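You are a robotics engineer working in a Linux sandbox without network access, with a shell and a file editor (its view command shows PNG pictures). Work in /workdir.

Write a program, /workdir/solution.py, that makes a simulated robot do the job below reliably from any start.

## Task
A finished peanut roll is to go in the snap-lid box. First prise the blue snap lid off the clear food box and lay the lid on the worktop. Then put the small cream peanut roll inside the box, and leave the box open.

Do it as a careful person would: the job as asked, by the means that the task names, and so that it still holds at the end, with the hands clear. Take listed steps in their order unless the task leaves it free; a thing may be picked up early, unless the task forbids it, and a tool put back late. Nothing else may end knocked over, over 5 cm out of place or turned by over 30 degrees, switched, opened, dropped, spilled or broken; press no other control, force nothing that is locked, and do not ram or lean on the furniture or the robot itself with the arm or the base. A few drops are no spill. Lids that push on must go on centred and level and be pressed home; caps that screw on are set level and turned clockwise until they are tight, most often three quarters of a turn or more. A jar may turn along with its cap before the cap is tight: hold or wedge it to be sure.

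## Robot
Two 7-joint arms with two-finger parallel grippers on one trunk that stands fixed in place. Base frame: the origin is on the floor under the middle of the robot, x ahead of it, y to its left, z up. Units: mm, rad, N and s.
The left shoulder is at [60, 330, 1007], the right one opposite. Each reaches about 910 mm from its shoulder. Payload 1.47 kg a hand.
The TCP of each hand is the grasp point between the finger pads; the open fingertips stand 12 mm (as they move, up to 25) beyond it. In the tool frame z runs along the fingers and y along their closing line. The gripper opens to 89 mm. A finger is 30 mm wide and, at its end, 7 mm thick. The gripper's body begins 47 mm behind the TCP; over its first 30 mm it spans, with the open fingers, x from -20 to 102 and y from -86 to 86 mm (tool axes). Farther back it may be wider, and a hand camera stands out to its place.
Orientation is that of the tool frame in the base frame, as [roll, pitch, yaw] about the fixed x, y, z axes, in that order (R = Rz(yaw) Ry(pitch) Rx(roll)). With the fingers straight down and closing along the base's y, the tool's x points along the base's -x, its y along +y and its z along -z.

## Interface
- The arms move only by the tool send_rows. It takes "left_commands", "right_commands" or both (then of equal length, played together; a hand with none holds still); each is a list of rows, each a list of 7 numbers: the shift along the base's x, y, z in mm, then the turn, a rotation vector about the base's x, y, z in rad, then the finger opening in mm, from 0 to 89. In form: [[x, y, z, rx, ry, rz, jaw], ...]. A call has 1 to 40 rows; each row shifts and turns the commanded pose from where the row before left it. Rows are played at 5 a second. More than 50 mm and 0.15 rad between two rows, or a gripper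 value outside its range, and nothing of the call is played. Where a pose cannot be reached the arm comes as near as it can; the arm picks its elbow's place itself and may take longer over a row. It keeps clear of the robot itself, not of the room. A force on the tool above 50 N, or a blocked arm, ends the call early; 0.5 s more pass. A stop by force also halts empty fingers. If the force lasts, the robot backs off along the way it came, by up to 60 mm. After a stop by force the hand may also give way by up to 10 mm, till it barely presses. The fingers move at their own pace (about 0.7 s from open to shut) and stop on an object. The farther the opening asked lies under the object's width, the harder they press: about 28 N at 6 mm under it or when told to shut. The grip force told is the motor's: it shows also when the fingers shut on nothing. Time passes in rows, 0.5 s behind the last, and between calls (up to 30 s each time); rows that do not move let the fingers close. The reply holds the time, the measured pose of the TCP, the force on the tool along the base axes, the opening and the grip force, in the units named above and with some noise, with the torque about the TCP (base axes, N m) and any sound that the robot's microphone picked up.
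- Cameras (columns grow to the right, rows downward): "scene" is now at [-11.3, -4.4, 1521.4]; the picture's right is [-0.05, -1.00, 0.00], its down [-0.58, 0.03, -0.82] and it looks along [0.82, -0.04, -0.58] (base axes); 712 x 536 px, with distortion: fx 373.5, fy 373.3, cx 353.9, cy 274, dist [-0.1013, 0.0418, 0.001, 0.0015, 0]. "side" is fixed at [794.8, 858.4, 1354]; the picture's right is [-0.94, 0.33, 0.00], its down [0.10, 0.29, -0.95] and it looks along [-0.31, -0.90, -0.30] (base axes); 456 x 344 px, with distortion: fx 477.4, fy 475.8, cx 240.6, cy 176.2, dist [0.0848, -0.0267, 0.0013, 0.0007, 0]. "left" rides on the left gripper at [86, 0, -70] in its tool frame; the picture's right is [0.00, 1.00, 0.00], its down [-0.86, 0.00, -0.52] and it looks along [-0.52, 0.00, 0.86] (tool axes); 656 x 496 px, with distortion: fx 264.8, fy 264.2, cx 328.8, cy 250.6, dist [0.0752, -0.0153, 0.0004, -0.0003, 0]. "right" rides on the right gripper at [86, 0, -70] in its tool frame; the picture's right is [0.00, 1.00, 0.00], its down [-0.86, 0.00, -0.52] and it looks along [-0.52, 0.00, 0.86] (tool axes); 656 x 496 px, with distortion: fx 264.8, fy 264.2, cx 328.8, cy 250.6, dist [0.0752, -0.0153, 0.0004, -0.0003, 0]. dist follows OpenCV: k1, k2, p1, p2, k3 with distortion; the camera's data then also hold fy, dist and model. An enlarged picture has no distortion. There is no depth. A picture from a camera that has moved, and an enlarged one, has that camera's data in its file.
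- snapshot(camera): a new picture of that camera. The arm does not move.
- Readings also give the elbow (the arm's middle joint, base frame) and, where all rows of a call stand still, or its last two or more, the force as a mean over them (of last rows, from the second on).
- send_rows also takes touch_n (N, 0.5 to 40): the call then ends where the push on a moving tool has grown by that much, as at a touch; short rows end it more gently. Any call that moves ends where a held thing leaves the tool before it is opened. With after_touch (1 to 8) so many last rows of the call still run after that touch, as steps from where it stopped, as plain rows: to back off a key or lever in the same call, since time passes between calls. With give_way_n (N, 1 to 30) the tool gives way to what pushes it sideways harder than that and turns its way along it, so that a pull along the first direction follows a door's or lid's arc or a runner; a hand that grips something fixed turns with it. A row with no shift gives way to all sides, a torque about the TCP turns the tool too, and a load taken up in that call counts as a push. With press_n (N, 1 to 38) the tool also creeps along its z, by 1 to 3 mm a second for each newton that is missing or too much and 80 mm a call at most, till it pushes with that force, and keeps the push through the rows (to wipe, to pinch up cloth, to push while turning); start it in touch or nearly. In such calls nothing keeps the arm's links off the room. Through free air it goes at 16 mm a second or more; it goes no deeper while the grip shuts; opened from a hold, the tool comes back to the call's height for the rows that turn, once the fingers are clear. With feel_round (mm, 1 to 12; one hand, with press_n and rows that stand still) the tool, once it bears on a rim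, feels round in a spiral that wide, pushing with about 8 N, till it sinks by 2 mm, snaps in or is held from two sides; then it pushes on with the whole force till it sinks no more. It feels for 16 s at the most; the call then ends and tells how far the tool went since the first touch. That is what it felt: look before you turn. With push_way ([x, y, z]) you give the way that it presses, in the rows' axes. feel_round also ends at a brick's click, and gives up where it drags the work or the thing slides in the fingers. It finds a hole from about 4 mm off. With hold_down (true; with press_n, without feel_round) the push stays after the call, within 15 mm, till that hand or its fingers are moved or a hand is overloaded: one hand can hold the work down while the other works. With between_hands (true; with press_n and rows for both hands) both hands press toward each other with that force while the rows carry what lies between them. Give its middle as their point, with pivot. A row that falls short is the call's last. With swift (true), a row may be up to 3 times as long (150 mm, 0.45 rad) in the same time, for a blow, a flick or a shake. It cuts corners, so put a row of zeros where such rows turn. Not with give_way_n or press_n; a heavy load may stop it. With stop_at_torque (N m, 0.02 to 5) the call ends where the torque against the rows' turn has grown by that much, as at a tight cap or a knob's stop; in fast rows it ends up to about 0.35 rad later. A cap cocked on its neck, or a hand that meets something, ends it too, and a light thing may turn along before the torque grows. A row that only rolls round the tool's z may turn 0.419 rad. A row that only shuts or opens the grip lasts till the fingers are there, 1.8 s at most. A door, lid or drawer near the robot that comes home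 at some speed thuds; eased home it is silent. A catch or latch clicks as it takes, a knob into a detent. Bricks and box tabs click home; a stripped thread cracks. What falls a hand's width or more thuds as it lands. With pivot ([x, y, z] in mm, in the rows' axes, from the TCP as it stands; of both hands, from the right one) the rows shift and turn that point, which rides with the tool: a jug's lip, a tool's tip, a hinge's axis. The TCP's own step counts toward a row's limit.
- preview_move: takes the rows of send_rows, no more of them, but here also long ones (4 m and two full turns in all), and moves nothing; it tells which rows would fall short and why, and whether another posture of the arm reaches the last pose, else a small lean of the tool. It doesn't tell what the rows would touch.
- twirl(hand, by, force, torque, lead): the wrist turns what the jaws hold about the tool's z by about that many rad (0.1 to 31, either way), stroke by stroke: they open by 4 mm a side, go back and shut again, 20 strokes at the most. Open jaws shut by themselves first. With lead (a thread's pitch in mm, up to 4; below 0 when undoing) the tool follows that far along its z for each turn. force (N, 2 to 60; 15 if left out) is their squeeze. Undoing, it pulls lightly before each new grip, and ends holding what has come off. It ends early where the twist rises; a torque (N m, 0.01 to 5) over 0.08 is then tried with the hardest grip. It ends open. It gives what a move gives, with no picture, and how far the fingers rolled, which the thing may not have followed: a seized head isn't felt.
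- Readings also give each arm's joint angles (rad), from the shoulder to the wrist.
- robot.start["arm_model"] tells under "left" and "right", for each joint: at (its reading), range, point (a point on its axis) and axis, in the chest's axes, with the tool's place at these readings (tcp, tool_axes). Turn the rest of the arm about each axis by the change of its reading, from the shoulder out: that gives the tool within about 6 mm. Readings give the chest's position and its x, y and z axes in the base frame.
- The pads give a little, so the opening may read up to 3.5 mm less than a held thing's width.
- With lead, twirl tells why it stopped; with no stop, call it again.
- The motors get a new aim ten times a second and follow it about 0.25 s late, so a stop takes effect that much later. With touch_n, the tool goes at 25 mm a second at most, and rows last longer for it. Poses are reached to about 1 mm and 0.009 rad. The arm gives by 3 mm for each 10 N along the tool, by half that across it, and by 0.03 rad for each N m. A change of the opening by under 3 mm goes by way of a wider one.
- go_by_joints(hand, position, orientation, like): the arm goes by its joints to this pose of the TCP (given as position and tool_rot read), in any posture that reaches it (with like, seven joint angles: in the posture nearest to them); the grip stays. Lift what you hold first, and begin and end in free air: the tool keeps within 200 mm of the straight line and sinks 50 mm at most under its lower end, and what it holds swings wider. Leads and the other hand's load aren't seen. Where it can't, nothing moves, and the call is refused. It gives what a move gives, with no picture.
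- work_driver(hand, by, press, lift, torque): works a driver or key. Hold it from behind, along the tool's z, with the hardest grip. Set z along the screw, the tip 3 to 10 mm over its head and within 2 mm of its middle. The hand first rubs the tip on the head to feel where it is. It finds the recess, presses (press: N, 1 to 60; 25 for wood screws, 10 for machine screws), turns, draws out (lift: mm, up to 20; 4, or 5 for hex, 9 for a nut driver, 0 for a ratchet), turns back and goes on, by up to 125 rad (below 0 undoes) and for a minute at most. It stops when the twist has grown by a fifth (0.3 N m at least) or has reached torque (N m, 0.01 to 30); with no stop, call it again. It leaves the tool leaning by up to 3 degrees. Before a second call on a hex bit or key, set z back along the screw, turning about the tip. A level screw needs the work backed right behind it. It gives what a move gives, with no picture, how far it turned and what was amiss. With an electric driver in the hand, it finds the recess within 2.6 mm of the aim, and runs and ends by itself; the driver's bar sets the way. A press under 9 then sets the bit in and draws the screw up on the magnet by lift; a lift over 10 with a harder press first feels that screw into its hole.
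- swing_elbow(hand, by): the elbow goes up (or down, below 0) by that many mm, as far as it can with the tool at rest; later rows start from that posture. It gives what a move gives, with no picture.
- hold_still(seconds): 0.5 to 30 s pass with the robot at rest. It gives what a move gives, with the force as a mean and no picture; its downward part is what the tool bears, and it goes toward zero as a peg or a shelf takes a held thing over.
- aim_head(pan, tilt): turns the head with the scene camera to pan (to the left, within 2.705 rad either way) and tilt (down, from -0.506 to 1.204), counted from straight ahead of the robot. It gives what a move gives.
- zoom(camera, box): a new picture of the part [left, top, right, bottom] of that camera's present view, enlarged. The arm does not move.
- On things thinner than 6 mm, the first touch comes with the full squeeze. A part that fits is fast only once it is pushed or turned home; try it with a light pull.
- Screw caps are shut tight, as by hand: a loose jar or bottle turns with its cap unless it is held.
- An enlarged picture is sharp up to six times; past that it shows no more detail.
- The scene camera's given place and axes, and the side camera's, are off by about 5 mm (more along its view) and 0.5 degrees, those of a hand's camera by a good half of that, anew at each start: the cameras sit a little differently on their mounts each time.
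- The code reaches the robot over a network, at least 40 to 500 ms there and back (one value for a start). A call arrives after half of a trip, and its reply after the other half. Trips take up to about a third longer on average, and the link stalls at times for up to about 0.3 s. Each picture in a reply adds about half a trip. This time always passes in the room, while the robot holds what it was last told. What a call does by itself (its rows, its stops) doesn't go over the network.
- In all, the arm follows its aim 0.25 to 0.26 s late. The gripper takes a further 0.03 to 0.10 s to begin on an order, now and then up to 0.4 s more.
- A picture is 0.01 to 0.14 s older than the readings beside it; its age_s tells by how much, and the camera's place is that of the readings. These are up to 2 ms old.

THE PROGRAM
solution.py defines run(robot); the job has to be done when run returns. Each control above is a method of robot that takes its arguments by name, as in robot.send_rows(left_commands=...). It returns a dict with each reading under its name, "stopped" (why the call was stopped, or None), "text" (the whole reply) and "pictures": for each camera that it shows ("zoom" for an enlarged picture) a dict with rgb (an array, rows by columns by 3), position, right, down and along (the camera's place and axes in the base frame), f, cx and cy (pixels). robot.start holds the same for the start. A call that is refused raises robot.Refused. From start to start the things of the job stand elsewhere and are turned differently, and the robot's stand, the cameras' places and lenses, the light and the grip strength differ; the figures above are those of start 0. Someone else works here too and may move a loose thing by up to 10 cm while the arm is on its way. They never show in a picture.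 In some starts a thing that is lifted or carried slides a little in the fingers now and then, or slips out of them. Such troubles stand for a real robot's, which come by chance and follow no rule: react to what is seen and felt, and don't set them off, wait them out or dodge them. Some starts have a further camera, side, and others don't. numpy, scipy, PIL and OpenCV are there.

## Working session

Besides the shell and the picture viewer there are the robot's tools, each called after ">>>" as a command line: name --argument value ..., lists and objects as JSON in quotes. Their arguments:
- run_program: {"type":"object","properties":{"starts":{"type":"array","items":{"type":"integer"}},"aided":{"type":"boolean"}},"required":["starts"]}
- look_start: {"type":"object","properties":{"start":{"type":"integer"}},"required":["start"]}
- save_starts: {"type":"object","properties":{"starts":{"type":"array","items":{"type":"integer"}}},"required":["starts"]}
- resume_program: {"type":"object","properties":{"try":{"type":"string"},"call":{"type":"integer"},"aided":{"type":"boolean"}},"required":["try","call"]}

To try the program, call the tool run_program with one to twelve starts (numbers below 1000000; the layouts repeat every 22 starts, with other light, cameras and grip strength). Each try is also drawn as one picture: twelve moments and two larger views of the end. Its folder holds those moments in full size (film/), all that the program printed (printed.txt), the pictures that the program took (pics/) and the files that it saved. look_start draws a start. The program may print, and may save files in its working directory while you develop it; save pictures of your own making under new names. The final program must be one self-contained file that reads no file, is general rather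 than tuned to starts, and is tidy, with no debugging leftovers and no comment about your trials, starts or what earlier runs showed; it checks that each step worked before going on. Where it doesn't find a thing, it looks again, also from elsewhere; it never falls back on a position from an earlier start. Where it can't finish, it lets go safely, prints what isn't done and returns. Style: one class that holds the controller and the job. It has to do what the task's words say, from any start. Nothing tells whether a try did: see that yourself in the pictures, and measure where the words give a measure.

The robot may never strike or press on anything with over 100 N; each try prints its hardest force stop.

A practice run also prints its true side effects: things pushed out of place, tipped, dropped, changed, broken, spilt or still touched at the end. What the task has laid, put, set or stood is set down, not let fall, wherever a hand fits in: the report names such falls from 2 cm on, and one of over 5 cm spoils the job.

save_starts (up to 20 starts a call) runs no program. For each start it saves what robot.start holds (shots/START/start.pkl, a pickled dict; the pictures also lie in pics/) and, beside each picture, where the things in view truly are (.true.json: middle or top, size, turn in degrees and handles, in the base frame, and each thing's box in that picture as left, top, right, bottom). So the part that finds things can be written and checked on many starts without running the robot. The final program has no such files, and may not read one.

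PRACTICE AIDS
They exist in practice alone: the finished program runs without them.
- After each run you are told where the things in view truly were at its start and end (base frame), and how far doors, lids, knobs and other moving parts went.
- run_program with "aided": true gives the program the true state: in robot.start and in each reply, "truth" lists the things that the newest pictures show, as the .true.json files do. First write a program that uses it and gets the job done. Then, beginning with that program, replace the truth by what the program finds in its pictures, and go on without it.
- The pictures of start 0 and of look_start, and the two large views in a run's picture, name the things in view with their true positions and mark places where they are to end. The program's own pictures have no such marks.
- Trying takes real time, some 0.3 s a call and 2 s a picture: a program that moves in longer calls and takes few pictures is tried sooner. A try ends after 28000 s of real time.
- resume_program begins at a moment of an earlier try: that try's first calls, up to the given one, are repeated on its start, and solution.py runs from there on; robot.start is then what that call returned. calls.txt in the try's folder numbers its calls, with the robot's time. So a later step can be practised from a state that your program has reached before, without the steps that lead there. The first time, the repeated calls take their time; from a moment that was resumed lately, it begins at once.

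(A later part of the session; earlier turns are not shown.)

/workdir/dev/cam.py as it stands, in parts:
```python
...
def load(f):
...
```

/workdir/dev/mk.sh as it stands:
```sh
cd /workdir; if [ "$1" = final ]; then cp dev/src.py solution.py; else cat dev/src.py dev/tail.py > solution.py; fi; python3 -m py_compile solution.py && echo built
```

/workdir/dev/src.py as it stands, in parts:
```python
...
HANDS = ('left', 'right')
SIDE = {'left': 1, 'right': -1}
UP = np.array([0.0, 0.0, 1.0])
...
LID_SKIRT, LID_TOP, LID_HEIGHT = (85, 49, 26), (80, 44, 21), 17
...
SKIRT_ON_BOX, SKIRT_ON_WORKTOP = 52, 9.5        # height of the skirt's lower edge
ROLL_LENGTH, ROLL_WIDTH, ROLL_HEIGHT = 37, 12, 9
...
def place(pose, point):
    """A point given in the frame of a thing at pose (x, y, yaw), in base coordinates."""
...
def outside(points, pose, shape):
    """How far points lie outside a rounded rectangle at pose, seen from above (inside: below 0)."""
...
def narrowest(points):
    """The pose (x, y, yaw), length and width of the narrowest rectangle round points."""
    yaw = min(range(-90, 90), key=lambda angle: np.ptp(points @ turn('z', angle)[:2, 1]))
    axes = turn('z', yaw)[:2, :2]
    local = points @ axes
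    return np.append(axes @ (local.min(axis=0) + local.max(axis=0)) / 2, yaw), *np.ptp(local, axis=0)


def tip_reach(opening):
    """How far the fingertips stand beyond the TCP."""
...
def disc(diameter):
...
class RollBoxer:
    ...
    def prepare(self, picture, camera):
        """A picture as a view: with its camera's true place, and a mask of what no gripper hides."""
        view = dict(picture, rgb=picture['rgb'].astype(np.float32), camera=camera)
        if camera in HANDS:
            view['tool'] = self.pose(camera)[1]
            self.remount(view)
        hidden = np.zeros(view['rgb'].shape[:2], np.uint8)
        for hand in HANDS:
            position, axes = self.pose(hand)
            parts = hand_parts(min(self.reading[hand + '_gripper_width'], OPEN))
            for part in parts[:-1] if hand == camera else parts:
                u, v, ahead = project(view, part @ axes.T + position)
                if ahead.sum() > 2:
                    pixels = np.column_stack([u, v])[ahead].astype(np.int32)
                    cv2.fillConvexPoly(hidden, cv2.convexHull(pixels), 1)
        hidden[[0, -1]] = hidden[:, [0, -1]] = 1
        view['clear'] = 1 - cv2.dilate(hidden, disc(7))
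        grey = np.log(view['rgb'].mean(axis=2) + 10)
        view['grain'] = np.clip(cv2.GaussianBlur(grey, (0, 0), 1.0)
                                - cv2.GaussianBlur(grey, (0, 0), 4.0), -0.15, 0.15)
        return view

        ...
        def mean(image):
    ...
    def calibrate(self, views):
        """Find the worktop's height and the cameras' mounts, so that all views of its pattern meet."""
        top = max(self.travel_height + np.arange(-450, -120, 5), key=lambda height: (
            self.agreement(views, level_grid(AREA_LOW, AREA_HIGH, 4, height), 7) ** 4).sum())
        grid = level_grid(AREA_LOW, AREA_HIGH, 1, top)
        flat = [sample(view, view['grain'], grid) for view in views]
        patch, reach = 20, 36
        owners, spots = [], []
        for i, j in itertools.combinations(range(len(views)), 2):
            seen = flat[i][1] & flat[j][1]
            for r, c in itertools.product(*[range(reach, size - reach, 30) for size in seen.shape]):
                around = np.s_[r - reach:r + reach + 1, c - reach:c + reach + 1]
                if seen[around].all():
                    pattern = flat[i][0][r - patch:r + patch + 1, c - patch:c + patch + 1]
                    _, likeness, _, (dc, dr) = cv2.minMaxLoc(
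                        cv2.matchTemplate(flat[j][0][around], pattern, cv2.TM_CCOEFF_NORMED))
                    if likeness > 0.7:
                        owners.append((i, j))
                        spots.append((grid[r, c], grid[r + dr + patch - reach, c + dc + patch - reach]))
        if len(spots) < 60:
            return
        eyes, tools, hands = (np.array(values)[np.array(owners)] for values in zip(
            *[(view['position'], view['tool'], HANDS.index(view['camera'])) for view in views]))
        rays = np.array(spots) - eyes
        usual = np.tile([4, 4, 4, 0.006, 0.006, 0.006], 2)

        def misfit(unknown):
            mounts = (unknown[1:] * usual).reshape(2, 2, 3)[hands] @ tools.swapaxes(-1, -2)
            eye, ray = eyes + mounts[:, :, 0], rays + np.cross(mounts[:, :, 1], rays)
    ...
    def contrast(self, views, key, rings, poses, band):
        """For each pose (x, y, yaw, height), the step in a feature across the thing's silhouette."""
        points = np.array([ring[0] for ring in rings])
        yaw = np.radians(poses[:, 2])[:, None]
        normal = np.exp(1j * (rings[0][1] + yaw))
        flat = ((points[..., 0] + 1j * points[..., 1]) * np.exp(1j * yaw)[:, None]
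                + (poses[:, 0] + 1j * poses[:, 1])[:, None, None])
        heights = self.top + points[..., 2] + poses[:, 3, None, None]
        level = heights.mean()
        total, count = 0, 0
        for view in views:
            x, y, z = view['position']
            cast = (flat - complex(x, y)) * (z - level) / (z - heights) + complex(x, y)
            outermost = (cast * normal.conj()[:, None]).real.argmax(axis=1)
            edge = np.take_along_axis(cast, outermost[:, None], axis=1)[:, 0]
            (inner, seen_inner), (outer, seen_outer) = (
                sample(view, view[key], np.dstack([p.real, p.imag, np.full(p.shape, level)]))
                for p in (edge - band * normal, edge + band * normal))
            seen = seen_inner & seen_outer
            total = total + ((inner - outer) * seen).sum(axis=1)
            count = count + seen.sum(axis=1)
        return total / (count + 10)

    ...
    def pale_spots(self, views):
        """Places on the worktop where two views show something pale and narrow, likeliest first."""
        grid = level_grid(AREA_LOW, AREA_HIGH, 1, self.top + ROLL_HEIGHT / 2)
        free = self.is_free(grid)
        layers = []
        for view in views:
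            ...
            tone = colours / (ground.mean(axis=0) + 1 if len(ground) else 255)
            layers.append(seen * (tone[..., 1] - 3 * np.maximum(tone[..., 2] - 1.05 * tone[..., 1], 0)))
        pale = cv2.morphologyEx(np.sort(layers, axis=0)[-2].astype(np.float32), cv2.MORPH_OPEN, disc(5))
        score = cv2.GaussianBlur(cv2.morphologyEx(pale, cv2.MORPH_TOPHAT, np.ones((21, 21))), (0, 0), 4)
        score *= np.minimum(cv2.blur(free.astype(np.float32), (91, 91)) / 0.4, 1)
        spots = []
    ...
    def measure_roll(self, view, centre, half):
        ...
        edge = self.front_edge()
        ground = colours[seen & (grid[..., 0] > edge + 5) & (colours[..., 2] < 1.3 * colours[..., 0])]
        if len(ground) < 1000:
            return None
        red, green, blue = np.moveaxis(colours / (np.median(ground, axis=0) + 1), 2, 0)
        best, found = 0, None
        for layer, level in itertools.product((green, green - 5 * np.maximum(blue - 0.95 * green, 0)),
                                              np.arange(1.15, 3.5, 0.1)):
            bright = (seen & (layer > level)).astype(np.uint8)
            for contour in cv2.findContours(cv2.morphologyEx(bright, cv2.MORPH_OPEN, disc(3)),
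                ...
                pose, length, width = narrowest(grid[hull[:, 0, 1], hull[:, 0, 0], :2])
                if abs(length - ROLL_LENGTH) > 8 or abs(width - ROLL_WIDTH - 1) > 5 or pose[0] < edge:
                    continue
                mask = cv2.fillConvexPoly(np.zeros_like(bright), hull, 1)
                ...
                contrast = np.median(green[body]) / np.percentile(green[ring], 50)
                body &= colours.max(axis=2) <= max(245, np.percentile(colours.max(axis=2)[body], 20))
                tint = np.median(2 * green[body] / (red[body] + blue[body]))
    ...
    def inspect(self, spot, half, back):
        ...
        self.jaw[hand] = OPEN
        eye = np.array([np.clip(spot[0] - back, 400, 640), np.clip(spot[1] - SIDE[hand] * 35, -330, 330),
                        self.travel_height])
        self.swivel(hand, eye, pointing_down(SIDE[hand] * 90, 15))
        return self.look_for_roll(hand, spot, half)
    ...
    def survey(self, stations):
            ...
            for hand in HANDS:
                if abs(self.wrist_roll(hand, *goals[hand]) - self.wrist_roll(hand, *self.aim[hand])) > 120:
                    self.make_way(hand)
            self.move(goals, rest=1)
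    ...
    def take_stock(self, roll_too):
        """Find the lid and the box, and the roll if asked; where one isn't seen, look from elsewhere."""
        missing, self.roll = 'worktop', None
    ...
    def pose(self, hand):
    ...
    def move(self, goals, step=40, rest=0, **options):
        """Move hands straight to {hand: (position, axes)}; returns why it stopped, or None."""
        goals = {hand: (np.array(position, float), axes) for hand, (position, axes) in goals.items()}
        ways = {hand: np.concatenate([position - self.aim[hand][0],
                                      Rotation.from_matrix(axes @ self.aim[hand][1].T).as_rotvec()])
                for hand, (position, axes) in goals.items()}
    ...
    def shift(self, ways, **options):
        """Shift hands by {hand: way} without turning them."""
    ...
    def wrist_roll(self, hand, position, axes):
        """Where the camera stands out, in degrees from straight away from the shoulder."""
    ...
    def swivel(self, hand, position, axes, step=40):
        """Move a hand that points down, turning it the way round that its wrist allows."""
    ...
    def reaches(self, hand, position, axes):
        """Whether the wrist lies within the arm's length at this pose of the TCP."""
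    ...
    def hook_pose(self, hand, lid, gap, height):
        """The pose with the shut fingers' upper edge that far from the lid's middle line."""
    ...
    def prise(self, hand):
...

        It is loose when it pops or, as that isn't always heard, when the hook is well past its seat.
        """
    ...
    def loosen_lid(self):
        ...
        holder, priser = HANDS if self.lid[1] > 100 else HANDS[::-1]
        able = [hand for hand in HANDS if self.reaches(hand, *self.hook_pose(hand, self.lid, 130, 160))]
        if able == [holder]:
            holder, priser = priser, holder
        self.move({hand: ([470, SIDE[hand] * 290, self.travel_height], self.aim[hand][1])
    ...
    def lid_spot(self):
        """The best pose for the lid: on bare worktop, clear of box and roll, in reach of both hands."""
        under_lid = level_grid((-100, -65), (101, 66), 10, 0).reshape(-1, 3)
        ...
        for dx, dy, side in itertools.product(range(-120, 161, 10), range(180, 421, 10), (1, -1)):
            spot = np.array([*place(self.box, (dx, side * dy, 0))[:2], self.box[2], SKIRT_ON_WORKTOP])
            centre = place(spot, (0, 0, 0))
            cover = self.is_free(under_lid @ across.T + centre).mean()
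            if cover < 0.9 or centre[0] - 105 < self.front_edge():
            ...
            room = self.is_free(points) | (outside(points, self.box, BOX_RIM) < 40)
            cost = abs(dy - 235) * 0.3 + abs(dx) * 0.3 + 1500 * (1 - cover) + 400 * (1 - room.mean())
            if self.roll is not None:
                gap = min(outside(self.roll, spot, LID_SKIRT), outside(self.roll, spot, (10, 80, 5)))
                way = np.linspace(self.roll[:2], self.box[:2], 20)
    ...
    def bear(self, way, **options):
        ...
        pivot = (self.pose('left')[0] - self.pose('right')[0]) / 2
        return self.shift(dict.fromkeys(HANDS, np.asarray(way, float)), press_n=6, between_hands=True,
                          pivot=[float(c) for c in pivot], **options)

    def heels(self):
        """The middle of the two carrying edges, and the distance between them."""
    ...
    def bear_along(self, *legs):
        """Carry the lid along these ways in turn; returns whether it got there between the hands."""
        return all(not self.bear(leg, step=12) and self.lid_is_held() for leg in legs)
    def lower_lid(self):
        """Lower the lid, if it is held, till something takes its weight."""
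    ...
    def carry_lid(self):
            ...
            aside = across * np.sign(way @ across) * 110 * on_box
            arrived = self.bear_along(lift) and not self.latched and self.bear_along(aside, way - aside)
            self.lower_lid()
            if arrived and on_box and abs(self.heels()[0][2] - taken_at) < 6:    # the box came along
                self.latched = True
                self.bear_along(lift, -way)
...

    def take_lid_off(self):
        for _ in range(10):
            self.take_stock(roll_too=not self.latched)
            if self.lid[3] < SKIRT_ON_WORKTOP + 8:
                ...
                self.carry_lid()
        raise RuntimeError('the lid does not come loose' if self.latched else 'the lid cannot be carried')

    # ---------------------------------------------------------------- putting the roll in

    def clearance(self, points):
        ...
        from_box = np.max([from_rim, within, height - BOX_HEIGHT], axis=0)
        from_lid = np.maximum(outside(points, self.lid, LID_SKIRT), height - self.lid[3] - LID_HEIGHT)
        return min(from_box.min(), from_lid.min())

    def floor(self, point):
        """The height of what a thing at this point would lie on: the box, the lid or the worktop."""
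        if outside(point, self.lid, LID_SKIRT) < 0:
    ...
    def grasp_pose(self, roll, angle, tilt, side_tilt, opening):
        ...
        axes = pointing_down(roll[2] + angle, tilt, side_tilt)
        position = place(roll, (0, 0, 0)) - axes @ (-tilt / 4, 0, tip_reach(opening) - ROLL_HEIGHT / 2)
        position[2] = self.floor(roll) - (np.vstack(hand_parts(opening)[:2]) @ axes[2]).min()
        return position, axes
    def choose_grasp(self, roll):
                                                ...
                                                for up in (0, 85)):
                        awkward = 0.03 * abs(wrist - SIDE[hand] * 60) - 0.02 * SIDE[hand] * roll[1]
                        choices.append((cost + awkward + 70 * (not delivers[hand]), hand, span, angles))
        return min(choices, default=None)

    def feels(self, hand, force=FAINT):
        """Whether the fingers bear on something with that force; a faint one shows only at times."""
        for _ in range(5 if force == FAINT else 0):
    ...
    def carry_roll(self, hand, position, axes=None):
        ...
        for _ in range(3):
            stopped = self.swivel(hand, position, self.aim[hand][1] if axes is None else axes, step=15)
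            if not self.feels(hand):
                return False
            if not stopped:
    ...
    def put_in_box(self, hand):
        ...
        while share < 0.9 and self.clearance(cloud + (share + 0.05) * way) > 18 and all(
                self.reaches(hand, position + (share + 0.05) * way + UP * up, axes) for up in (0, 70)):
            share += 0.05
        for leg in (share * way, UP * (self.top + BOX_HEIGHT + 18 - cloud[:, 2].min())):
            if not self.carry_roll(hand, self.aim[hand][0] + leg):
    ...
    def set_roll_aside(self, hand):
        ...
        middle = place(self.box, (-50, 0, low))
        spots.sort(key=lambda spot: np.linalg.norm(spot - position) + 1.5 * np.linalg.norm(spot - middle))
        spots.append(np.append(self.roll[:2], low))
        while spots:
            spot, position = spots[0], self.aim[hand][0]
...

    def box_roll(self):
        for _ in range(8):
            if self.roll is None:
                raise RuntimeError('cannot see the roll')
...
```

```bash
cd /workdir; cp dev/src.py dev/src_d.py; python3 - <<'E'
s=open('dev/src.py').read()
def r(a,b):
    global s
    assert s.count(a)==1,a
    s=s.replace(a,b)
r("""    return np.append(axes @ (local.min(axis=0) + local.max(axis=0)) / 2, yaw), *np.ptp(local, axis=0)
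""","""    middle = axes @ (local.min(axis=0) + local.max(axis=0)) / 2
    return np.append(middle, yaw), *np.ptp(local, axis=0)
""")
r("A picture as a view: with its camera's true place, and a mask of what no gripper hides.","A picture as a view: with its camera's true place and a mask of what no hand hides.")
r("Find the worktop's height and the cameras' mounts, so that all views of its pattern meet.","Find the worktop's height and the cameras' mounts at which its pattern's views meet.")
r("""                        spots.append((grid[r, c], grid[r + dr + patch - reach, c + dc + patch - reach]))
""","""                        spots.append((grid[r, c],
                                      grid[r + dr + patch - reach, c + dc + patch - reach]))
""")
r("For each pose (x, y, yaw, height), the step in a feature across the thing's silhouette.","For each pose (x, y, yaw, height), the step in a feature across the silhouette.")
r("""            layers.append(seen * (tone[..., 1] - 3 * np.maximum(tone[..., 2] - 1.05 * tone[..., 1], 0)))
        pale = cv2.morphologyEx(np.sort(layers, axis=0)[-2].astype(np.float32), cv2.MORPH_OPEN, disc(5))
        score = cv2.GaussianBlur(cv2.morphologyEx(pale, cv2.MORPH_TOPHAT, np.ones((21, 21))), (0, 0), 4)
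""","""            bluish = np.maximum(tone[..., 2] - 1.05 * tone[..., 1], 0)
            layers.append(seen * (tone[..., 1] - 3 * bluish))
        pale = np.sort(layers, axis=0)[-2].astype(np.float32)
        pale = cv2.morphologyEx(pale, cv2.MORPH_OPEN, disc(5))
        narrow = cv2.morphologyEx(pale, cv2.MORPH_TOPHAT, np.ones((21, 21)))
        score = cv2.GaussianBlur(narrow, (0, 0), 4)
""")
r("""        ground = colours[seen & (grid[..., 0] > edge + 5) & (colours[..., 2] < 1.3 * colours[..., 0])]
""","""        not_lid = colours[..., 2] < 1.3 * colours[..., 0]
        ground = colours[seen & (grid[..., 0] > edge + 5) & not_lid]
""")
r("""        best, found = 0, None
        for layer, level in itertools.product((green, green - 5 * np.maximum(blue - 0.95 * green, 0)),
                                              np.arange(1.15, 3.5, 0.1)):
""","""        warm = green - 5 * np.maximum(blue - 0.95 * green, 0)
        peak = colours.max(axis=2)
        best, found = 0, None
        for layer, level in itertools.product((green, warm), np.arange(1.15, 3.5, 0.1)):
""")
r("""                if abs(length - ROLL_LENGTH) > 8 or abs(width - ROLL_WIDTH - 1) > 5 or pose[0] < edge:
""","""                if (abs(length - ROLL_LENGTH) > 8 or abs(width - ROLL_WIDTH - 1) > 5
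                        or pose[0] < edge):
""")
r("body &= colours.max(axis=2) <= max(245, np.percentile(colours.max(axis=2)[body], 20))","body &= peak <= max(245, np.percentile(peak[body], 20))")
r("""        eye = np.array([np.clip(spot[0] - back, 400, 640), np.clip(spot[1] - SIDE[hand] * 35, -330, 330),
                        self.travel_height])
""","""        eye = np.array([np.clip(spot[0] - back, 400, 640),
                        np.clip(spot[1] - SIDE[hand] * 35, -330, 330), self.travel_height])
""")
r("""                if abs(self.wrist_roll(hand, *goals[hand]) - self.wrist_roll(hand, *self.aim[hand])) > 120:
""","""                angle = self.wrist_roll(hand, *goals[hand]) - self.wrist_roll(hand, *self.aim[hand])
                if abs(angle) > 120:
""")
r("Find the lid and the box, and the roll if asked; where one isn't seen, look from elsewhere.","Find lid and box, and the roll if asked; where one isn't seen, look from elsewhere.")
r("""        goals = {hand: (np.array(position, float), axes) for hand, (position, axes) in goals.items()}
""","""        goals = {hand: (np.array(position, float), axes)
                 for hand, (position, axes) in goals.items()}
""")
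r("It is loose when it pops or, as that isn't always heard, when the hook is well past its seat.","It is loose when it pops, or when the hook is well past the height at which the skirt sat.")
r("""        able = [hand for hand in HANDS if self.reaches(hand, *self.hook_pose(hand, self.lid, 130, 160))]
""","""        able = [hand for hand in HANDS
                if self.reaches(hand, *self.hook_pose(hand, self.lid, 130, 160))]
""")
r("The best pose for the lid: on bare worktop, clear of box and roll, in reach of both hands.","The best pose for the lid: on bare worktop, clear of box and roll, in both hands' reach.")
r("""            spot = np.array([*place(self.box, (dx, side * dy, 0))[:2], self.box[2], SKIRT_ON_WORKTOP])
            centre = place(spot, (0, 0, 0))
""","""            centre = place(self.box, (dx, side * dy, 0))
            spot = np.array([*centre[:2], self.box[2], SKIRT_ON_WORKTOP])
""")
r("cost = abs(dy - 235) * 0.3 + abs(dx) * 0.3 + 1500 * (1 - cover) + 400 * (1 - room.mean())","cost = 0.3 * (abs(dy - 235) + abs(dx)) + 1500 * (1 - cover) + 400 * (1 - room.mean())")
r("gap = min(outside(self.roll, spot, LID_SKIRT), outside(self.roll, spot, (10, 80, 5)))","gap = min(outside(self.roll, spot, shape) for shape in (LID_SKIRT, (10, 80, 5)))")
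r("""        return self.shift(dict.fromkeys(HANDS, np.asarray(way, float)), press_n=6, between_hands=True,
                          pivot=[float(c) for c in pivot], **options)
""","""        return self.shift(dict.fromkeys(HANDS, np.asarray(way, float)), press_n=6,
                          between_hands=True, pivot=[float(c) for c in pivot], **options)
""")
r("Carry the lid along these ways in turn; returns whether it got there between the hands.","Carry the lid along these ways in turn; returns whether it got there, still held.")
r("""            arrived = self.bear_along(lift) and not self.latched and self.bear_along(aside, way - aside)
            self.lower_lid()
            if arrived and on_box and abs(self.heels()[0][2] - taken_at) < 6:    # the box came along
""","""            arrived = (self.bear_along(lift) and not self.latched
                       and self.bear_along(aside, way - aside))
            self.lower_lid()
            box_came_along = arrived and on_box and abs(self.heels()[0][2] - taken_at) < 6
            if box_came_along:
""")
r("""        raise RuntimeError('the lid does not come loose' if self.latched else 'the lid cannot be carried')
""","""        raise RuntimeError('the lid does not come loose' if self.latched
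                           else 'the lid cannot be carried')
""")
r("""        from_lid = np.maximum(outside(points, self.lid, LID_SKIRT), height - self.lid[3] - LID_HEIGHT)
""","""        from_lid = np.maximum(outside(points, self.lid, LID_SKIRT),
                              height - self.lid[3] - LID_HEIGHT)
""")
r("The height of what a thing at this point would lie on: the box, the lid or the worktop.","The height of what a thing at this point would lie on: box, lid or worktop.")
r("""        position = place(roll, (0, 0, 0)) - axes @ (-tilt / 4, 0, tip_reach(opening) - ROLL_HEIGHT / 2)
""","""        between_tips = (-tilt / 4, 0, tip_reach(opening) - ROLL_HEIGHT / 2)
        position = place(roll, (0, 0, 0)) - axes @ between_tips
""")
r("""                        awkward = 0.03 * abs(wrist - SIDE[hand] * 60) - 0.02 * SIDE[hand] * roll[1]
                        choices.append((cost + awkward + 70 * (not delivers[hand]), hand, span, angles))
""","""                        awkward = (0.03 * abs(wrist - SIDE[hand] * 60) - 0.02 * SIDE[hand] * roll[1]
                                   + 70 * (not delivers[hand]))
                        choices.append((cost + awkward, hand, span, angles))
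""")
r("Whether the fingers bear on something with that force; a faint one shows only at times.","Whether the fingers bear on something with that force; a faint one flickers.")
r("""            stopped = self.swivel(hand, position, self.aim[hand][1] if axes is None else axes, step=15)
""","""            stopped = self.swivel(hand, position, self.aim[hand][1] if axes is None else axes,
                                  step=15)
""")
r("""                self.reaches(hand, position + (share + 0.05) * way + UP * up, axes) for up in (0, 70)):
""","""                self.reaches(hand, position + (share + 0.05) * way + UP * up, axes)
                for up in (0, 70)):
""")
r("""        spots.sort(key=lambda spot: np.linalg.norm(spot - position) + 1.5 * np.linalg.norm(spot - middle))
""","""        spots.sort(key=lambda spot: np.linalg.norm(spot - position)
                   + 1.5 * np.linalg.norm(spot - middle))
""")
r("""    def take_lid_off(self):
""","""    def take_lid_off(self):
        \"\"\"Loosen and carry the lid till a new look shows it lying on the worktop.\"\"\"
""")
r("""    def box_roll(self):
""","""    def box_roll(self):
        \"\"\"Pick the roll up and set it down till a new look shows it in the box.\"\"\"
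""")
open('dev/src.py','w').write(s)
E
awk 'length>100{print FNR": "$0}' dev/src.py; sh dev/mk.sh final; cd dev; timeout 500 python3 reg.py measure_roll '025_start1*' 2>&1 | tail -8; grep -niE 'truth|start [0-9]|debug|trial|open\(' ../solution.py
```

```text
734:         """The best pose for the lid: on bare worktop, clear of box and roll, in both hands' reach."""
built
('025_start1001/097', 'MISS', None)
('025_start1005/096', 'MISS', None)
{'ok': 59, 'neg': 2, 'MISS': 2, 'WRONG': 0} mean [-0.  -0.   1.3] sd [1.  0.9 1.6] max [3.2 1.8 7. ]
```

```bash
cd /workdir; sed -i "s/The best pose for the lid: on bare worktop, clear of box and roll, in both hands' reach./The best pose for the lid: on bare worktop, clear of box and roll, and within reach./" dev/src.py; sh dev/mk.sh final; cd dev; python3 - <<'E'
import pickle
for f in ('025_start1001/measure_roll_097','025_start1005/measure_roll_096'):
    d=pickle.load(open(f'../runs/{f}.pkl','rb')); print(d['r'], d['a'], d['truth'].get('dropped peanut roll'))
E
```

```text
built
None (array([ 545.8       , -152.6       ,  875.34125813]), 45) ([547.0, -154.0, 875.0], -90.0, 6)
None (array([ 562.68940847, -243.4744221 ,  874.4704621 ]), 45) ([563.0, -244.0, 875.0], 144.0, 6)
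```

>>> run_program --starts '[20,21,3001,3002,3003,3004,3005,3006,3007,3008,3009,3010]'

```text
start 20: the program ran to its end; ended at 213 s after 138 calls; force stops 0; side effects: none; picture: runs/030_start20/film.png
truly, at the start (base frame, mm): food box middle [553.0, -50.0, 900.0], turned 0.0 degrees; frying cupboard worktop top [758.0, -280.0, 870.0], turned -90.0 degrees; dropped peanut roll middle [730.0, 100.0, 875.0], turned -84.0 degrees; lid middle [553.0, -50.0, 929.0], turned 0.0 degrees; kitchen scale tare button middle [512.0, 445.0, 929.0], slid to -0.0 (shut 0.0, open 2.0)
truly, at the end (base frame, mm): food box middle [555.0, -51.0, 900.0], turned -1.0 degrees; frying cupboard worktop top [758.0, -280.0, 870.0], turned -90.0 degrees; dropped peanut roll middle [552.0, -52.0, 879.0], turned -91.0 degrees; kitchen scale tare button middle [512.0, 445.0, 929.0], slid to -0.0 (shut 0.0, open 2.0); kitchen scale middle [598.0, 500.0, 919.0], turned -90.0 degrees; lid middle [575.0, -281.0, 888.0], turned -2.0 degrees
truly, parts that move: kitchen scale tare button slides from 0 (shut) to 2 (open) mm: -0 at the start, -0 to -0 on the way, -0 at the end; left frying cupboard door turns from 0 (shut) to 108 (open) degrees: 0 at the start, 0 to 0 on the way, 0 at the end; deep fryer heat dial turns from 270 (shut) to 0 (open) degrees: 270 at the start, 270 to 270 on the way, 270 at the end
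Done: the lid lies on the worktop and the roll is in the open box.

start 21: the program ran to its end; ended at 216 s after 126 calls; force stops 0; side effects: none; picture: runs/030_start21/film.png
truly, at the start (base frame, mm): food box middle [600.0, -138.0, 900.0], turned 0.0 degrees; frying cupboard worktop top [758.0, -230.0, 870.0], turned -90.0 degrees; dropped peanut roll middle [708.0, 109.0, 875.0], turned 7.0 degrees; lid middle [600.0, -138.0, 929.0], turned 0.0 degrees
truly, at the end (base frame, mm): food box middle [603.0, -139.0, 900.0], turned 0.0 degrees; frying cupboard worktop top [758.0, -230.0, 870.0], turned -90.0 degrees; dropped peanut roll middle [615.0, -143.0, 879.0], turned 89.0 degrees; kitchen scale tare button middle [512.0, 495.0, 929.0], slid to -0.0 (shut 0.0, open 2.0); kitchen scale middle [598.0, 550.0, 919.0], turned -90.0 degrees; lid middle [572.0, -330.0, 888.0], turned 0.0 degrees; colander middle [850.0, -250.0, 932.0], turned 0.0 degrees
truly, parts that move: kitchen scale tare button slides from 0 (shut) to 2 (open) mm: -0 at the start, -0 to -0 on the way, -0 at the end; deep fryer heat dial turns from 270 (shut) to 0 (open) degrees: 270 at the start, 270 to 270 on the way, 270 at the end; left frying cupboard door turns from 0 (shut) to 108 (open) degrees: 0 at the start, 0 to 0 on the way, 0 at the end; right frying cupboard door turns from 0 (shut) to 108 (open) degrees: 0 at the start, 0 to 0 on the way, 0 at the end
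Done: the lid lies on the worktop and the roll is in the open box.

start 3001: the program ran to its end; ended at 229 s after 130 calls; force stops 0; side effects: none; picture: runs/030_start3001/film.png
truly, at the start (base frame, mm): food box middle [600.0, -134.0, 900.0], turned 0.0 degrees; frying cupboard worktop top [758.0, -230.0, 870.0], turned -90.0 degrees; dropped peanut roll middle [546.0, 146.0, 875.0], turned -54.0 degrees; lid middle [600.0, -134.0, 929.0], turned 0.0 degrees
truly, at the end (base frame, mm): food box middle [602.0, -136.0, 900.0], turned 0.0 degrees; frying cupboard worktop top [758.0, -230.0, 870.0], turned -90.0 degrees; dropped peanut roll middle [614.0, -135.0, 879.0], turned -90.0 degrees; kitchen scale tare button middle [512.0, 495.0, 929.0], slid to -0.0 (shut 0.0, open 2.0); kitchen scale middle [598.0, 550.0, 919.0], turned -90.0 degrees; lid middle [702.0, 94.0, 888.0], turned 1.0 degrees; colander middle [850.0, -250.0, 932.0], turned 0.0 degrees
truly, parts that move: kitchen scale tare button slides from 0 (shut) to 2 (open) mm: -0 at the start, -0 to -0 on the way, -0 at the end; deep fryer heat dial turns from 270 (shut) to 0 (open) degrees: 270 at the start, 270 to 270 on the way, 270 at the end; left frying cupboard door turns from 0 (shut) to 108 (open) degrees: 0 at the start, 0 to 0 on the way, 0 at the end
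Done: the lid lies on the worktop and the roll is in the open box.

start 3002: the program ran to its end; ended at 202 s after 127 calls; force stops 0; side effects: none; picture: runs/030_start3002/film.png
truly, at the start (base frame, mm): food box middle [600.0, -110.0, 900.0], turned 0.0 degrees; frying cupboard worktop top [758.0, -280.0, 870.0], turned -90.0 degrees; dropped peanut roll middle [480.0, 167.0, 875.0], turned 81.0 degrees; lid middle [600.0, -110.0, 929.0], turned 0.0 degrees; kitchen scale tare button middle [512.0, 445.0, 929.0], slid to -0.0 (shut 0.0, open 2.0)
truly, at the end (base frame, mm): food box middle [602.0, -113.0, 900.0], turned 0.0 degrees; frying cupboard worktop top [758.0, -280.0, 870.0], turned -90.0 degrees; dropped peanut roll middle [617.0, -113.0, 879.0], turned 91.0 degrees; kitchen scale tare button middle [512.0, 445.0, 929.0], slid to -0.0 (shut 0.0, open 2.0); kitchen scale middle [598.0, 500.0, 919.0], turned -90.0 degrees; lid middle [630.0, 106.0, 888.0], turned 1.0 degrees; colander middle [850.0, -300.0, 932.0], turned 0.0 degrees
truly, parts that move: kitchen scale tare button slides from 0 (shut) to 2 (open) mm: -0 at the start, -0 to -0 on the way, -0 at the end; deep fryer heat dial turns from 270 (shut) to 0 (open) degrees: 270 at the start, 270 to 270 on the way, 270 at the end; left frying cupboard door turns from 0 (shut) to 108 (open) degrees: 0 at the start, 0 to 0 on the way, 0 at the end
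Done: the lid lies on the worktop and the roll is in the open box.

start 3003: the program ran to its end; ended at 375 s after 257 calls; force stops 0; side effects: none; picture: runs/030_start3003/film.png
truly, at the start (base frame, mm): food box middle [600.0, -53.0, 900.0], turned 0.0 degrees; frying cupboard worktop top [758.0, -330.0, 870.0], turned -90.0 degrees; dropped peanut roll middle [547.0, -154.0, 875.0], turned -90.0 degrees; lid middle [600.0, -53.0, 929.0], turned 0.0 degrees; kitchen scale tare button middle [512.0, 395.0, 929.0], slid to -0.0 (shut 0.0, open 2.0)
truly, at the end (base frame, mm): food box middle [606.0, -53.0, 900.0], turned 2.0 degrees; frying cupboard worktop top [758.0, -330.0, 870.0], turned -90.0 degrees; dropped peanut roll middle [547.0, -154.0, 875.0], turned -90.0 degrees; lid middle [607.0, -78.0, 934.0], turned 2.0 degrees; colander middle [850.0, -350.0, 932.0], turned 0.0 degrees; kitchen roll middle [958.0, 217.0, 985.0], turned 0.0 degrees; kitchen scale tare button middle [512.0, 395.0, 929.0], slid to -0.0 (shut 0.0, open 2.0)
truly, parts that move: kitchen scale tare button slides from 0 (shut) to 2 (open) mm: -0 at the start, -0 to -0 on the way, -0 at the end; left frying cupboard door turns from 0 (shut) to 108 (open) degrees: 0 at the start, 0 to 0 on the way, 0 at the end; deep fryer heat dial turns from 270 (shut) to 0 (open) degrees: 270 at the start, 270 to 270 on the way, 270 at the end
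Not done: take the lid off and lay it on the worktop, put the roll in the box (the lid cannot be carried).

start 3004: the program ran to its end; ended at 223 s after 131 calls; force stops 0; side effects: none; picture: runs/030_start3004/film.png
truly, at the start (base frame, mm): food box middle [650.0, -134.0, 900.0], turned 0.0 degrees; frying cupboard worktop top [808.0, -230.0, 870.0], turned -90.0 degrees; dropped peanut roll middle [591.0, 41.0, 875.0], turned 58.0 degrees; lid middle [650.0, -134.0, 929.0], turned 0.0 degrees
truly, at the end (base frame, mm): food box middle [652.0, -135.0, 900.0], turned 0.0 degrees; frying cupboard worktop top [808.0, -230.0, 870.0], turned -90.0 degrees; dropped peanut roll middle [658.0, -147.0, 879.0], turned 91.0 degrees; kitchen scale tare button middle [562.0, 495.0, 929.0], slid to -0.0 (shut 0.0, open 2.0); lid middle [658.0, 165.0, 888.0], turned 1.0 degrees; kitchen scale middle [648.0, 550.0, 919.0], turned -90.0 degrees; colander middle [900.0, -250.0, 932.0], turned 0.0 degrees
truly, parts that move: kitchen scale tare button slides from 0 (shut) to 2 (open) mm: -0 at the start, -0 to -0 on the way, -0 at the end; deep fryer heat dial turns from 270 (shut) to 0 (open) degrees: 270 at the start, 270 to 270 on the way, 270 at the end; left frying cupboard door turns from 0 (shut) to 108 (open) degrees: 0 at the start, 0 to 0 on the way, 0 at the end
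Done: the lid lies on the worktop and the roll is in the open box.

start 3005: the program ran to its end; ended at 205 s after 124 calls; force stops 0; side effects: none; picture: runs/030_start3005/film.png
truly, at the start (base frame, mm): food box middle [600.0, -193.0, 900.0], turned 0.0 degrees; frying cupboard worktop top [758.0, -330.0, 870.0], turned -90.0 degrees; dropped peanut roll middle [671.0, -101.0, 875.0], turned 113.0 degrees; lid middle [600.0, -193.0, 929.0], turned 0.0 degrees
truly, at the end (base frame, mm): food box middle [602.0, -194.0, 900.0], turned 0.0 degrees; frying cupboard worktop top [758.0, -330.0, 870.0], turned -90.0 degrees; dropped peanut roll middle [600.0, -196.0, 879.0], turned 90.0 degrees; kitchen scale tare button middle [512.0, 395.0, 929.0], slid to -0.0 (shut 0.0, open 2.0); kitchen scale middle [598.0, 450.0, 919.0], turned -90.0 degrees; lid middle [602.0, 35.0, 888.0], turned 1.0 degrees; colander middle [850.0, -350.0, 932.0], turned 0.0 degrees
truly, parts that move: kitchen scale tare button slides from 0 (shut) to 2 (open) mm: -0 at the start, -0 to -0 on the way, -0 at the end; left frying cupboard door turns from 0 (shut) to 108 (open) degrees: 0 at the start, 0 to 0 on the way, 0 at the end
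Done: the lid lies on the worktop and the roll is in the open box.

start 3006: the program ran to its end; ended at 234 s after 125 calls; force stops 0; side effects: none; picture: runs/030_start3006/film.png
truly, at the start (base frame, mm): food box middle [600.0, -82.0, 900.0], turned 0.0 degrees; frying cupboard worktop top [758.0, -230.0, 870.0], turned -90.0 degrees; dropped peanut roll middle [649.0, 153.0, 875.0], turned 21.0 degrees; lid middle [600.0, -82.0, 929.0], turned 0.0 degrees
truly, at the end (base frame, mm): food box middle [603.0, -83.0, 900.0], turned 0.0 degrees; frying cupboard worktop top [758.0, -230.0, 870.0], turned -90.0 degrees; dropped peanut roll middle [608.0, -84.0, 879.0], turned 90.0 degrees; kitchen scale tare button middle [512.0, 495.0, 929.0], slid to -0.0 (shut 0.0, open 2.0); lid middle [594.0, -264.0, 888.0], turned -1.0 degrees; kitchen scale middle [598.0, 550.0, 919.0], turned -90.0 degrees; colander middle [850.0, -250.0, 932.0], turned 0.0 degrees
truly, parts that move: kitchen scale tare button slides from 0 (shut) to 2 (open) mm: -0 at the start, -0 to -0 on the way, -0 at the end; deep fryer heat dial turns from 270 (shut) to 0 (open) degrees: 270 at the start, 270 to 270 on the way, 270 at the end; left frying cupboard door turns from 0 (shut) to 108 (open) degrees: 0 at the start, 0 to 0 on the way, 0 at the end
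Done: the lid lies on the worktop and the roll is in the open box.

start 3007: the program ran to its end; ended at 212 s after 127 calls; force stops 0; side effects: none; picture: runs/030_start3007/film.png
truly, at the start (base frame, mm): food box middle [600.0, -143.0, 900.0], turned 0.0 degrees; frying cupboard worktop top [758.0, -330.0, 870.0], turned -90.0 degrees; dropped peanut roll middle [563.0, -244.0, 875.0], turned 144.0 degrees; lid middle [600.0, -143.0, 929.0], turned 0.0 degrees
truly, at the end (base frame, mm): food box middle [602.0, -141.0, 900.0], turned -1.0 degrees; frying cupboard worktop top [758.0, -330.0, 870.0], turned -90.0 degrees; dropped peanut roll middle [600.0, -143.0, 879.0], turned 89.0 degrees; kitchen scale tare button middle [512.0, 395.0, 929.0], slid to -0.0 (shut 0.0, open 2.0); kitchen scale middle [598.0, 450.0, 919.0], turned -90.0 degrees; lid middle [602.0, 69.0, 888.0], turned 0.0 degrees; colander middle [850.0, -350.0, 932.0], turned 0.0 degrees; mint green bowl middle [598.0, 710.0, 944.0], turned 0.0 degrees
truly, parts that move: kitchen scale tare button slides from 0 (shut) to 2 (open) mm: -0 at the start, -0 to -0 on the way, -0 at the end; left frying cupboard door turns from 0 (shut) to 108 (open) degrees: 0 at the start, 0 to 0 on the way, 0 at the end
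Done: the lid lies on the worktop and the roll is in the open box.

start 3008: the program ran to its end; ended at 222 s after 130 calls; force stops 0; side effects: none; picture: runs/030_start3008/film.png
truly, at the start (base frame, mm): food box middle [556.0, -50.0, 900.0], turned 0.0 degrees; frying cupboard worktop top [758.0, -280.0, 870.0], turned -90.0 degrees; dropped peanut roll middle [726.0, 104.0, 875.0], turned -169.0 degrees; lid middle [556.0, -50.0, 929.0], turned 0.0 degrees; kitchen scale tare button middle [512.0, 445.0, 929.0], slid to -0.0 (shut 0.0, open 2.0)
truly, at the end (base frame, mm): food box middle [557.0, -52.0, 900.0], turned -1.0 degrees; frying cupboard worktop top [758.0, -280.0, 870.0], turned -90.0 degrees; dropped peanut roll middle [555.0, -57.0, 879.0], turned -91.0 degrees; kitchen scale tare button middle [512.0, 445.0, 929.0], slid to -0.0 (shut 0.0, open 2.0); kitchen scale middle [598.0, 500.0, 919.0], turned -90.0 degrees; lid middle [578.0, -282.0, 888.0], turned -1.0 degrees
truly, parts that move: kitchen scale tare button slides from 0 (shut) to 2 (open) mm: -0 at the start, -0 to -0 on the way, -0 at the end; left frying cupboard door turns from 0 (shut) to 108 (open) degrees: 0 at the start, 0 to 0 on the way, 0 at the end; deep fryer heat dial turns from 270 (shut) to 0 (open) degrees: 270 at the start, 270 to 270 on the way, 270 at the end
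Done: the lid lies on the worktop and the roll is in the open box.

start 3009: the program ran to its end; ended at 274 s after 162 calls; force stops 0; side effects: none; picture: runs/030_start3009/film.png
truly, at the start (base frame, mm): food box middle [527.0, -50.0, 900.0], turned 0.0 degrees; frying cupboard worktop top [758.0, -280.0, 870.0], turned -90.0 degrees; dropped peanut roll middle [507.0, 35.0, 875.0], turned -179.0 degrees; lid middle [527.0, -50.0, 929.0], turned 0.0 degrees; kitchen scale tare button middle [512.0, 445.0, 929.0], slid to -0.0 (shut 0.0, open 2.0)
truly, at the end (base frame, mm): food box middle [530.0, -52.0, 900.0], turned 1.0 degrees; frying cupboard worktop top [758.0, -280.0, 870.0], turned -90.0 degrees; dropped peanut roll middle [529.0, -50.0, 879.0], turned -90.0 degrees; kitchen scale tare button middle [512.0, 445.0, 929.0], slid to -0.0 (shut 0.0, open 2.0); kitchen scale middle [598.0, 500.0, 919.0], turned -90.0 degrees; lid middle [572.0, -301.0, 888.0], turned 0.0 degrees
truly, parts that move: kitchen scale tare button slides from 0 (shut) to 2 (open) mm: -0 at the start, -0 to -0 on the way, -0 at the end; left frying cupboard door turns from 0 (shut) to 108 (open) degrees: 0 at the start, 0 to 0 on the way, 0 at the end; deep fryer heat dial turns from 270 (shut) to 0 (open) degrees: 270 at the start, 270 to 270 on the way, 270 at the end
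Done: the lid lies on the worktop and the roll is in the open box.

start 3010: the program ran to its end; ended at 204 s after 130 calls; force stops 0; side effects: none; picture: runs/030_start3010/film.png
truly, at the start (base frame, mm): food box middle [600.0, -153.0, 900.0], turned 0.0 degrees; frying cupboard worktop top [758.0, -230.0, 870.0], turned -90.0 degrees; dropped peanut roll middle [613.0, 72.0, 875.0], turned -162.0 degrees; lid middle [600.0, -153.0, 929.0], turned 0.0 degrees
truly, at the end (base frame, mm): food box middle [602.0, -152.0, 900.0], turned -1.0 degrees; frying cupboard worktop top [758.0, -230.0, 870.0], turned -90.0 degrees; dropped peanut roll middle [603.0, -155.0, 879.0], turned -91.0 degrees; kitchen scale tare button middle [512.0, 495.0, 929.0], slid to -0.0 (shut 0.0, open 2.0); lid middle [570.0, -333.0, 888.0], turned 0.0 degrees; kitchen scale middle [598.0, 550.0, 919.0], turned -90.0 degrees; colander middle [850.0, -250.0, 932.0], turned 0.0 degrees
truly, parts that move: kitchen scale tare button slides from 0 (shut) to 2 (open) mm: -0 at the start, -0 to -0 on the way, -0 at the end; deep fryer heat dial turns from 270 (shut) to 0 (open) degrees: 270 at the start, 270 to 270 on the way, 270 at the end; left frying cupboard door turns from 0 (shut) to 108 (open) degrees: 0 at the start, 0 to 0 on the way, 0 at the end; right frying cupboard door turns from 0 (shut) to 108 (open) degrees: 0 at the start, 0 to 0 on the way, 0 at the end
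Done: the lid lies on the worktop and the roll is in the open box.
```

View /workdir/runs/030_start3003/film.png

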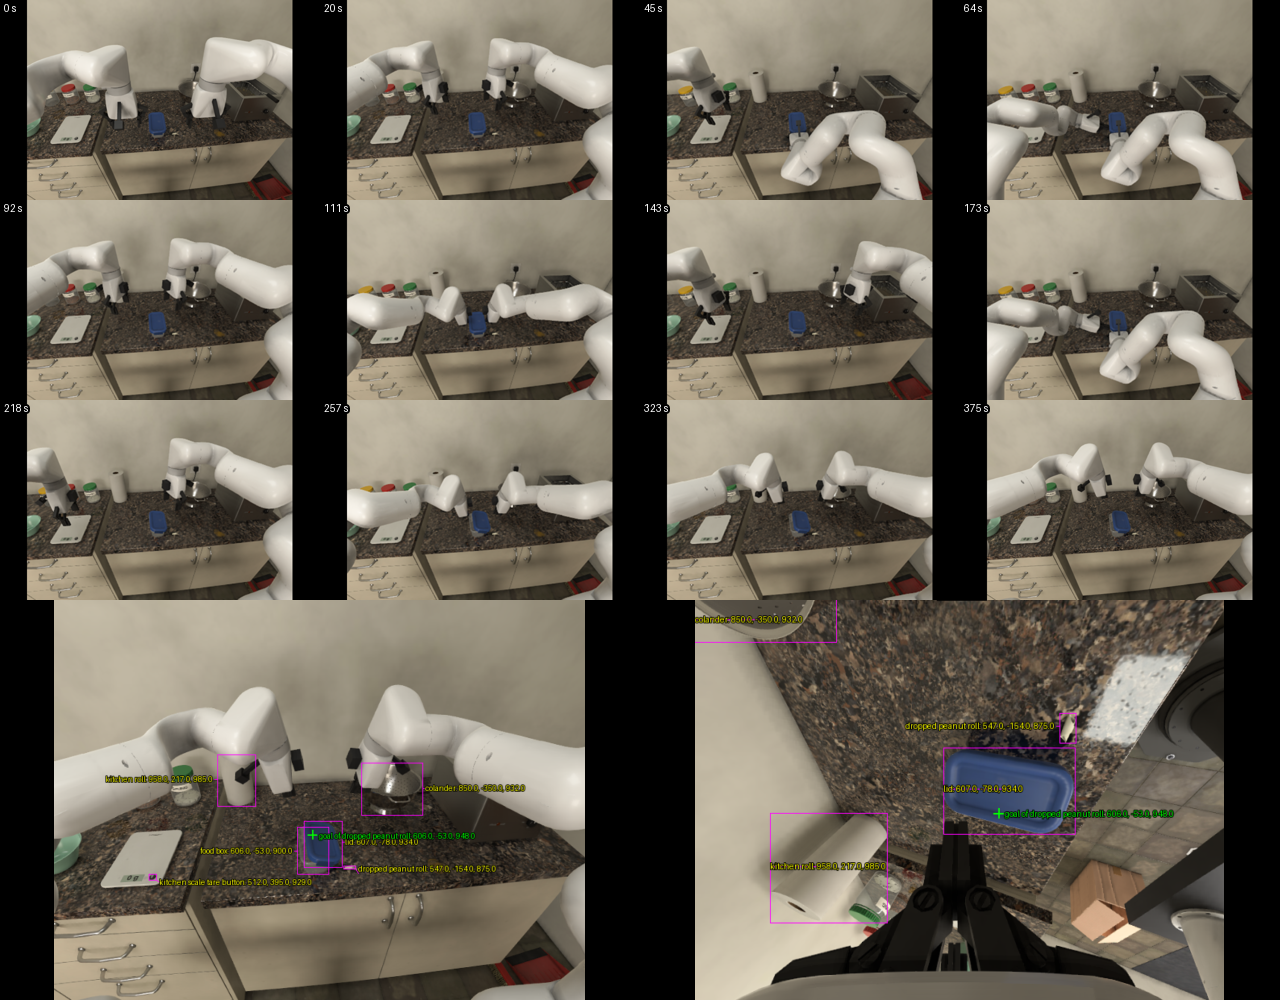

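```bash
cd /workdir; cp solution.py dev/final_030.py; sed -n 30,125p runs/030_start3003/calls.txt | cut -c1-230; ls runs/030_start3003/pics | wc -l
```

```text
30 60.6 s send_rows
31 61.4 s send_rows
32 62.3 s send_rows
33 63.2 s send_rows
34 64.2 s send_rows
35 65.1 s send_rows
36 65.9 s send_rows
37 66.8 s send_rows
38 67.8 s send_rows
39 68.7 s send_rows
40 70.6 s send_rows
41 71.9 s send_rows
42 76.9 s go_by_joints
43 78.5 s send_rows
44 80.2 s send_rows
45 81.6 s send_rows
46 85.3 s go_by_joints
47 87.0 s send_rows
48 87.2 s snapshot
49 87.5 s snapshot
50 89.3 s send_rows
51 89.5 s snapshot
52 89.8 s snapshot
53 92.0 s send_rows
54 92.2 s snapshot
55 92.5 s snapshot
56 98.0 s send_rows
57 99.9 s send_rows
58 100.1 s snapshot
59 100.4 s zoom
60 103.0 s send_rows
61 104.6 s send_rows
62 104.7 s snapshot
63 105.1 s snapshot
64 108.4 s send_rows
65 111.2 s send_rows
66 112.8 s send_rows
67 113.9 s send_rows
68 116.6 s send_rows
69 119.7 s send_rows
70 121.7 s send_rows
71 122.7 s send_rows
72 127.6 s send_rows
73 128.9 s send_rows
74 130.4 s send_rows
75 131.6 s send_rows
76 134.1 s send_rows
77 134.3 s snapshot
78 134.6 s snapshot
79 136.4 s send_rows
80 136.6 s snapshot
81 136.9 s snapshot
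82 139.1 s send_rows
83 139.2 s snapshot
84 139.6 s snapshot
85 143.1 s send_rows
86 146.9 s go_by_joints
87 148.2 s send_rows
88 148.3 s snapshot
89 152.5 s send_rows
90 153.6 s send_rows
91 153.8 s snapshot
92 154.9 s send_rows
93 157.4 s send_rows
94 159.1 s send_rows
95 163.6 s go_by_joints
96 165.7 s send_rows
97 167.1 s send_rows
98 167.3 s snapshot
99 170.7 s send_rows
100 172.8 s send_rows
101 173.7 s send_rows
102 174.6 s send_rows
103 175.4 s send_rows
104 176.3 s send_rows
105 177.2 s send_rows
106 178.0 s send_rows
107 178.9 s send_rows
108 179.8 s send_rows
109 180.7 s send_rows
110 181.5 s send_rows
111 182.4 s send_rows
112 183.3 s send_rows
113 184.2 s send_rows
114 185.0 s send_rows
115 185.9 s send_rows
116 186.8 s send_rows
117 187.7 s send_rows
118 188.5 s send_rows
119 189.4 s send_rows
120 191.3 s send_rows
121 192.6 s send_rows
122 197.6 s go_by_joints
123 199.2 s send_rows
124 200.9 s send_rows
125 202.2 s send_rows
204
```

```bash
cd /workdir; sh dev/mk.sh
```

```text
built
```

>>> run_program --starts '[3003]' --aided true

```text
start 3003: the program ran to its end; ended at 203 s after 123 calls; force stops 0; side effects: none; picture: runs/031_start3003/film.png
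truly, at the start (base frame, mm): food box middle [600.0, -53.0, 900.0], turned 0.0 degrees; frying cupboard worktop top [758.0, -330.0, 870.0], turned -90.0 degrees; dropped peanut roll middle [547.0, -154.0, 875.0], turned -90.0 degrees; lid middle [600.0, -53.0, 929.0], turned 0.0 degrees; kitchen scale tare button middle [512.0, 395.0, 929.0], slid to -0.0 (shut 0.0, open 2.0)
truly, at the end (base frame, mm): food box middle [602.0, -54.0, 900.0], turned 0.0 degrees; frying cupboard worktop top [758.0, -330.0, 870.0], turned -90.0 degrees; dropped peanut roll middle [602.0, -57.0, 879.0], turned -90.0 degrees; kitchen scale tare button middle [512.0, 395.0, 929.0], slid to -0.0 (shut 0.0, open 2.0); kitchen scale middle [598.0, 450.0, 919.0], turned -90.0 degrees; lid middle [579.0, -305.0, 888.0], turned -1.0 degrees; mint green bowl middle [598.0, 710.0, 944.0], turned 0.0 degrees
truly, parts that move: kitchen scale tare button slides from 0 (shut) to 2 (open) mm: -0 at the start, -0 to -0 on the way, -0 at the end; left frying cupboard door turns from 0 (shut) to 108 (open) degrees: 0 at the start, 0 to 0 on the way, 0 at the end; deep fryer heat dial turns from 270 (shut) to 0 (open) degrees: 270 at the start, 270 to 270 on the way, 270 at the end
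Done: the lid lies on the worktop and the roll is in the open box.
```

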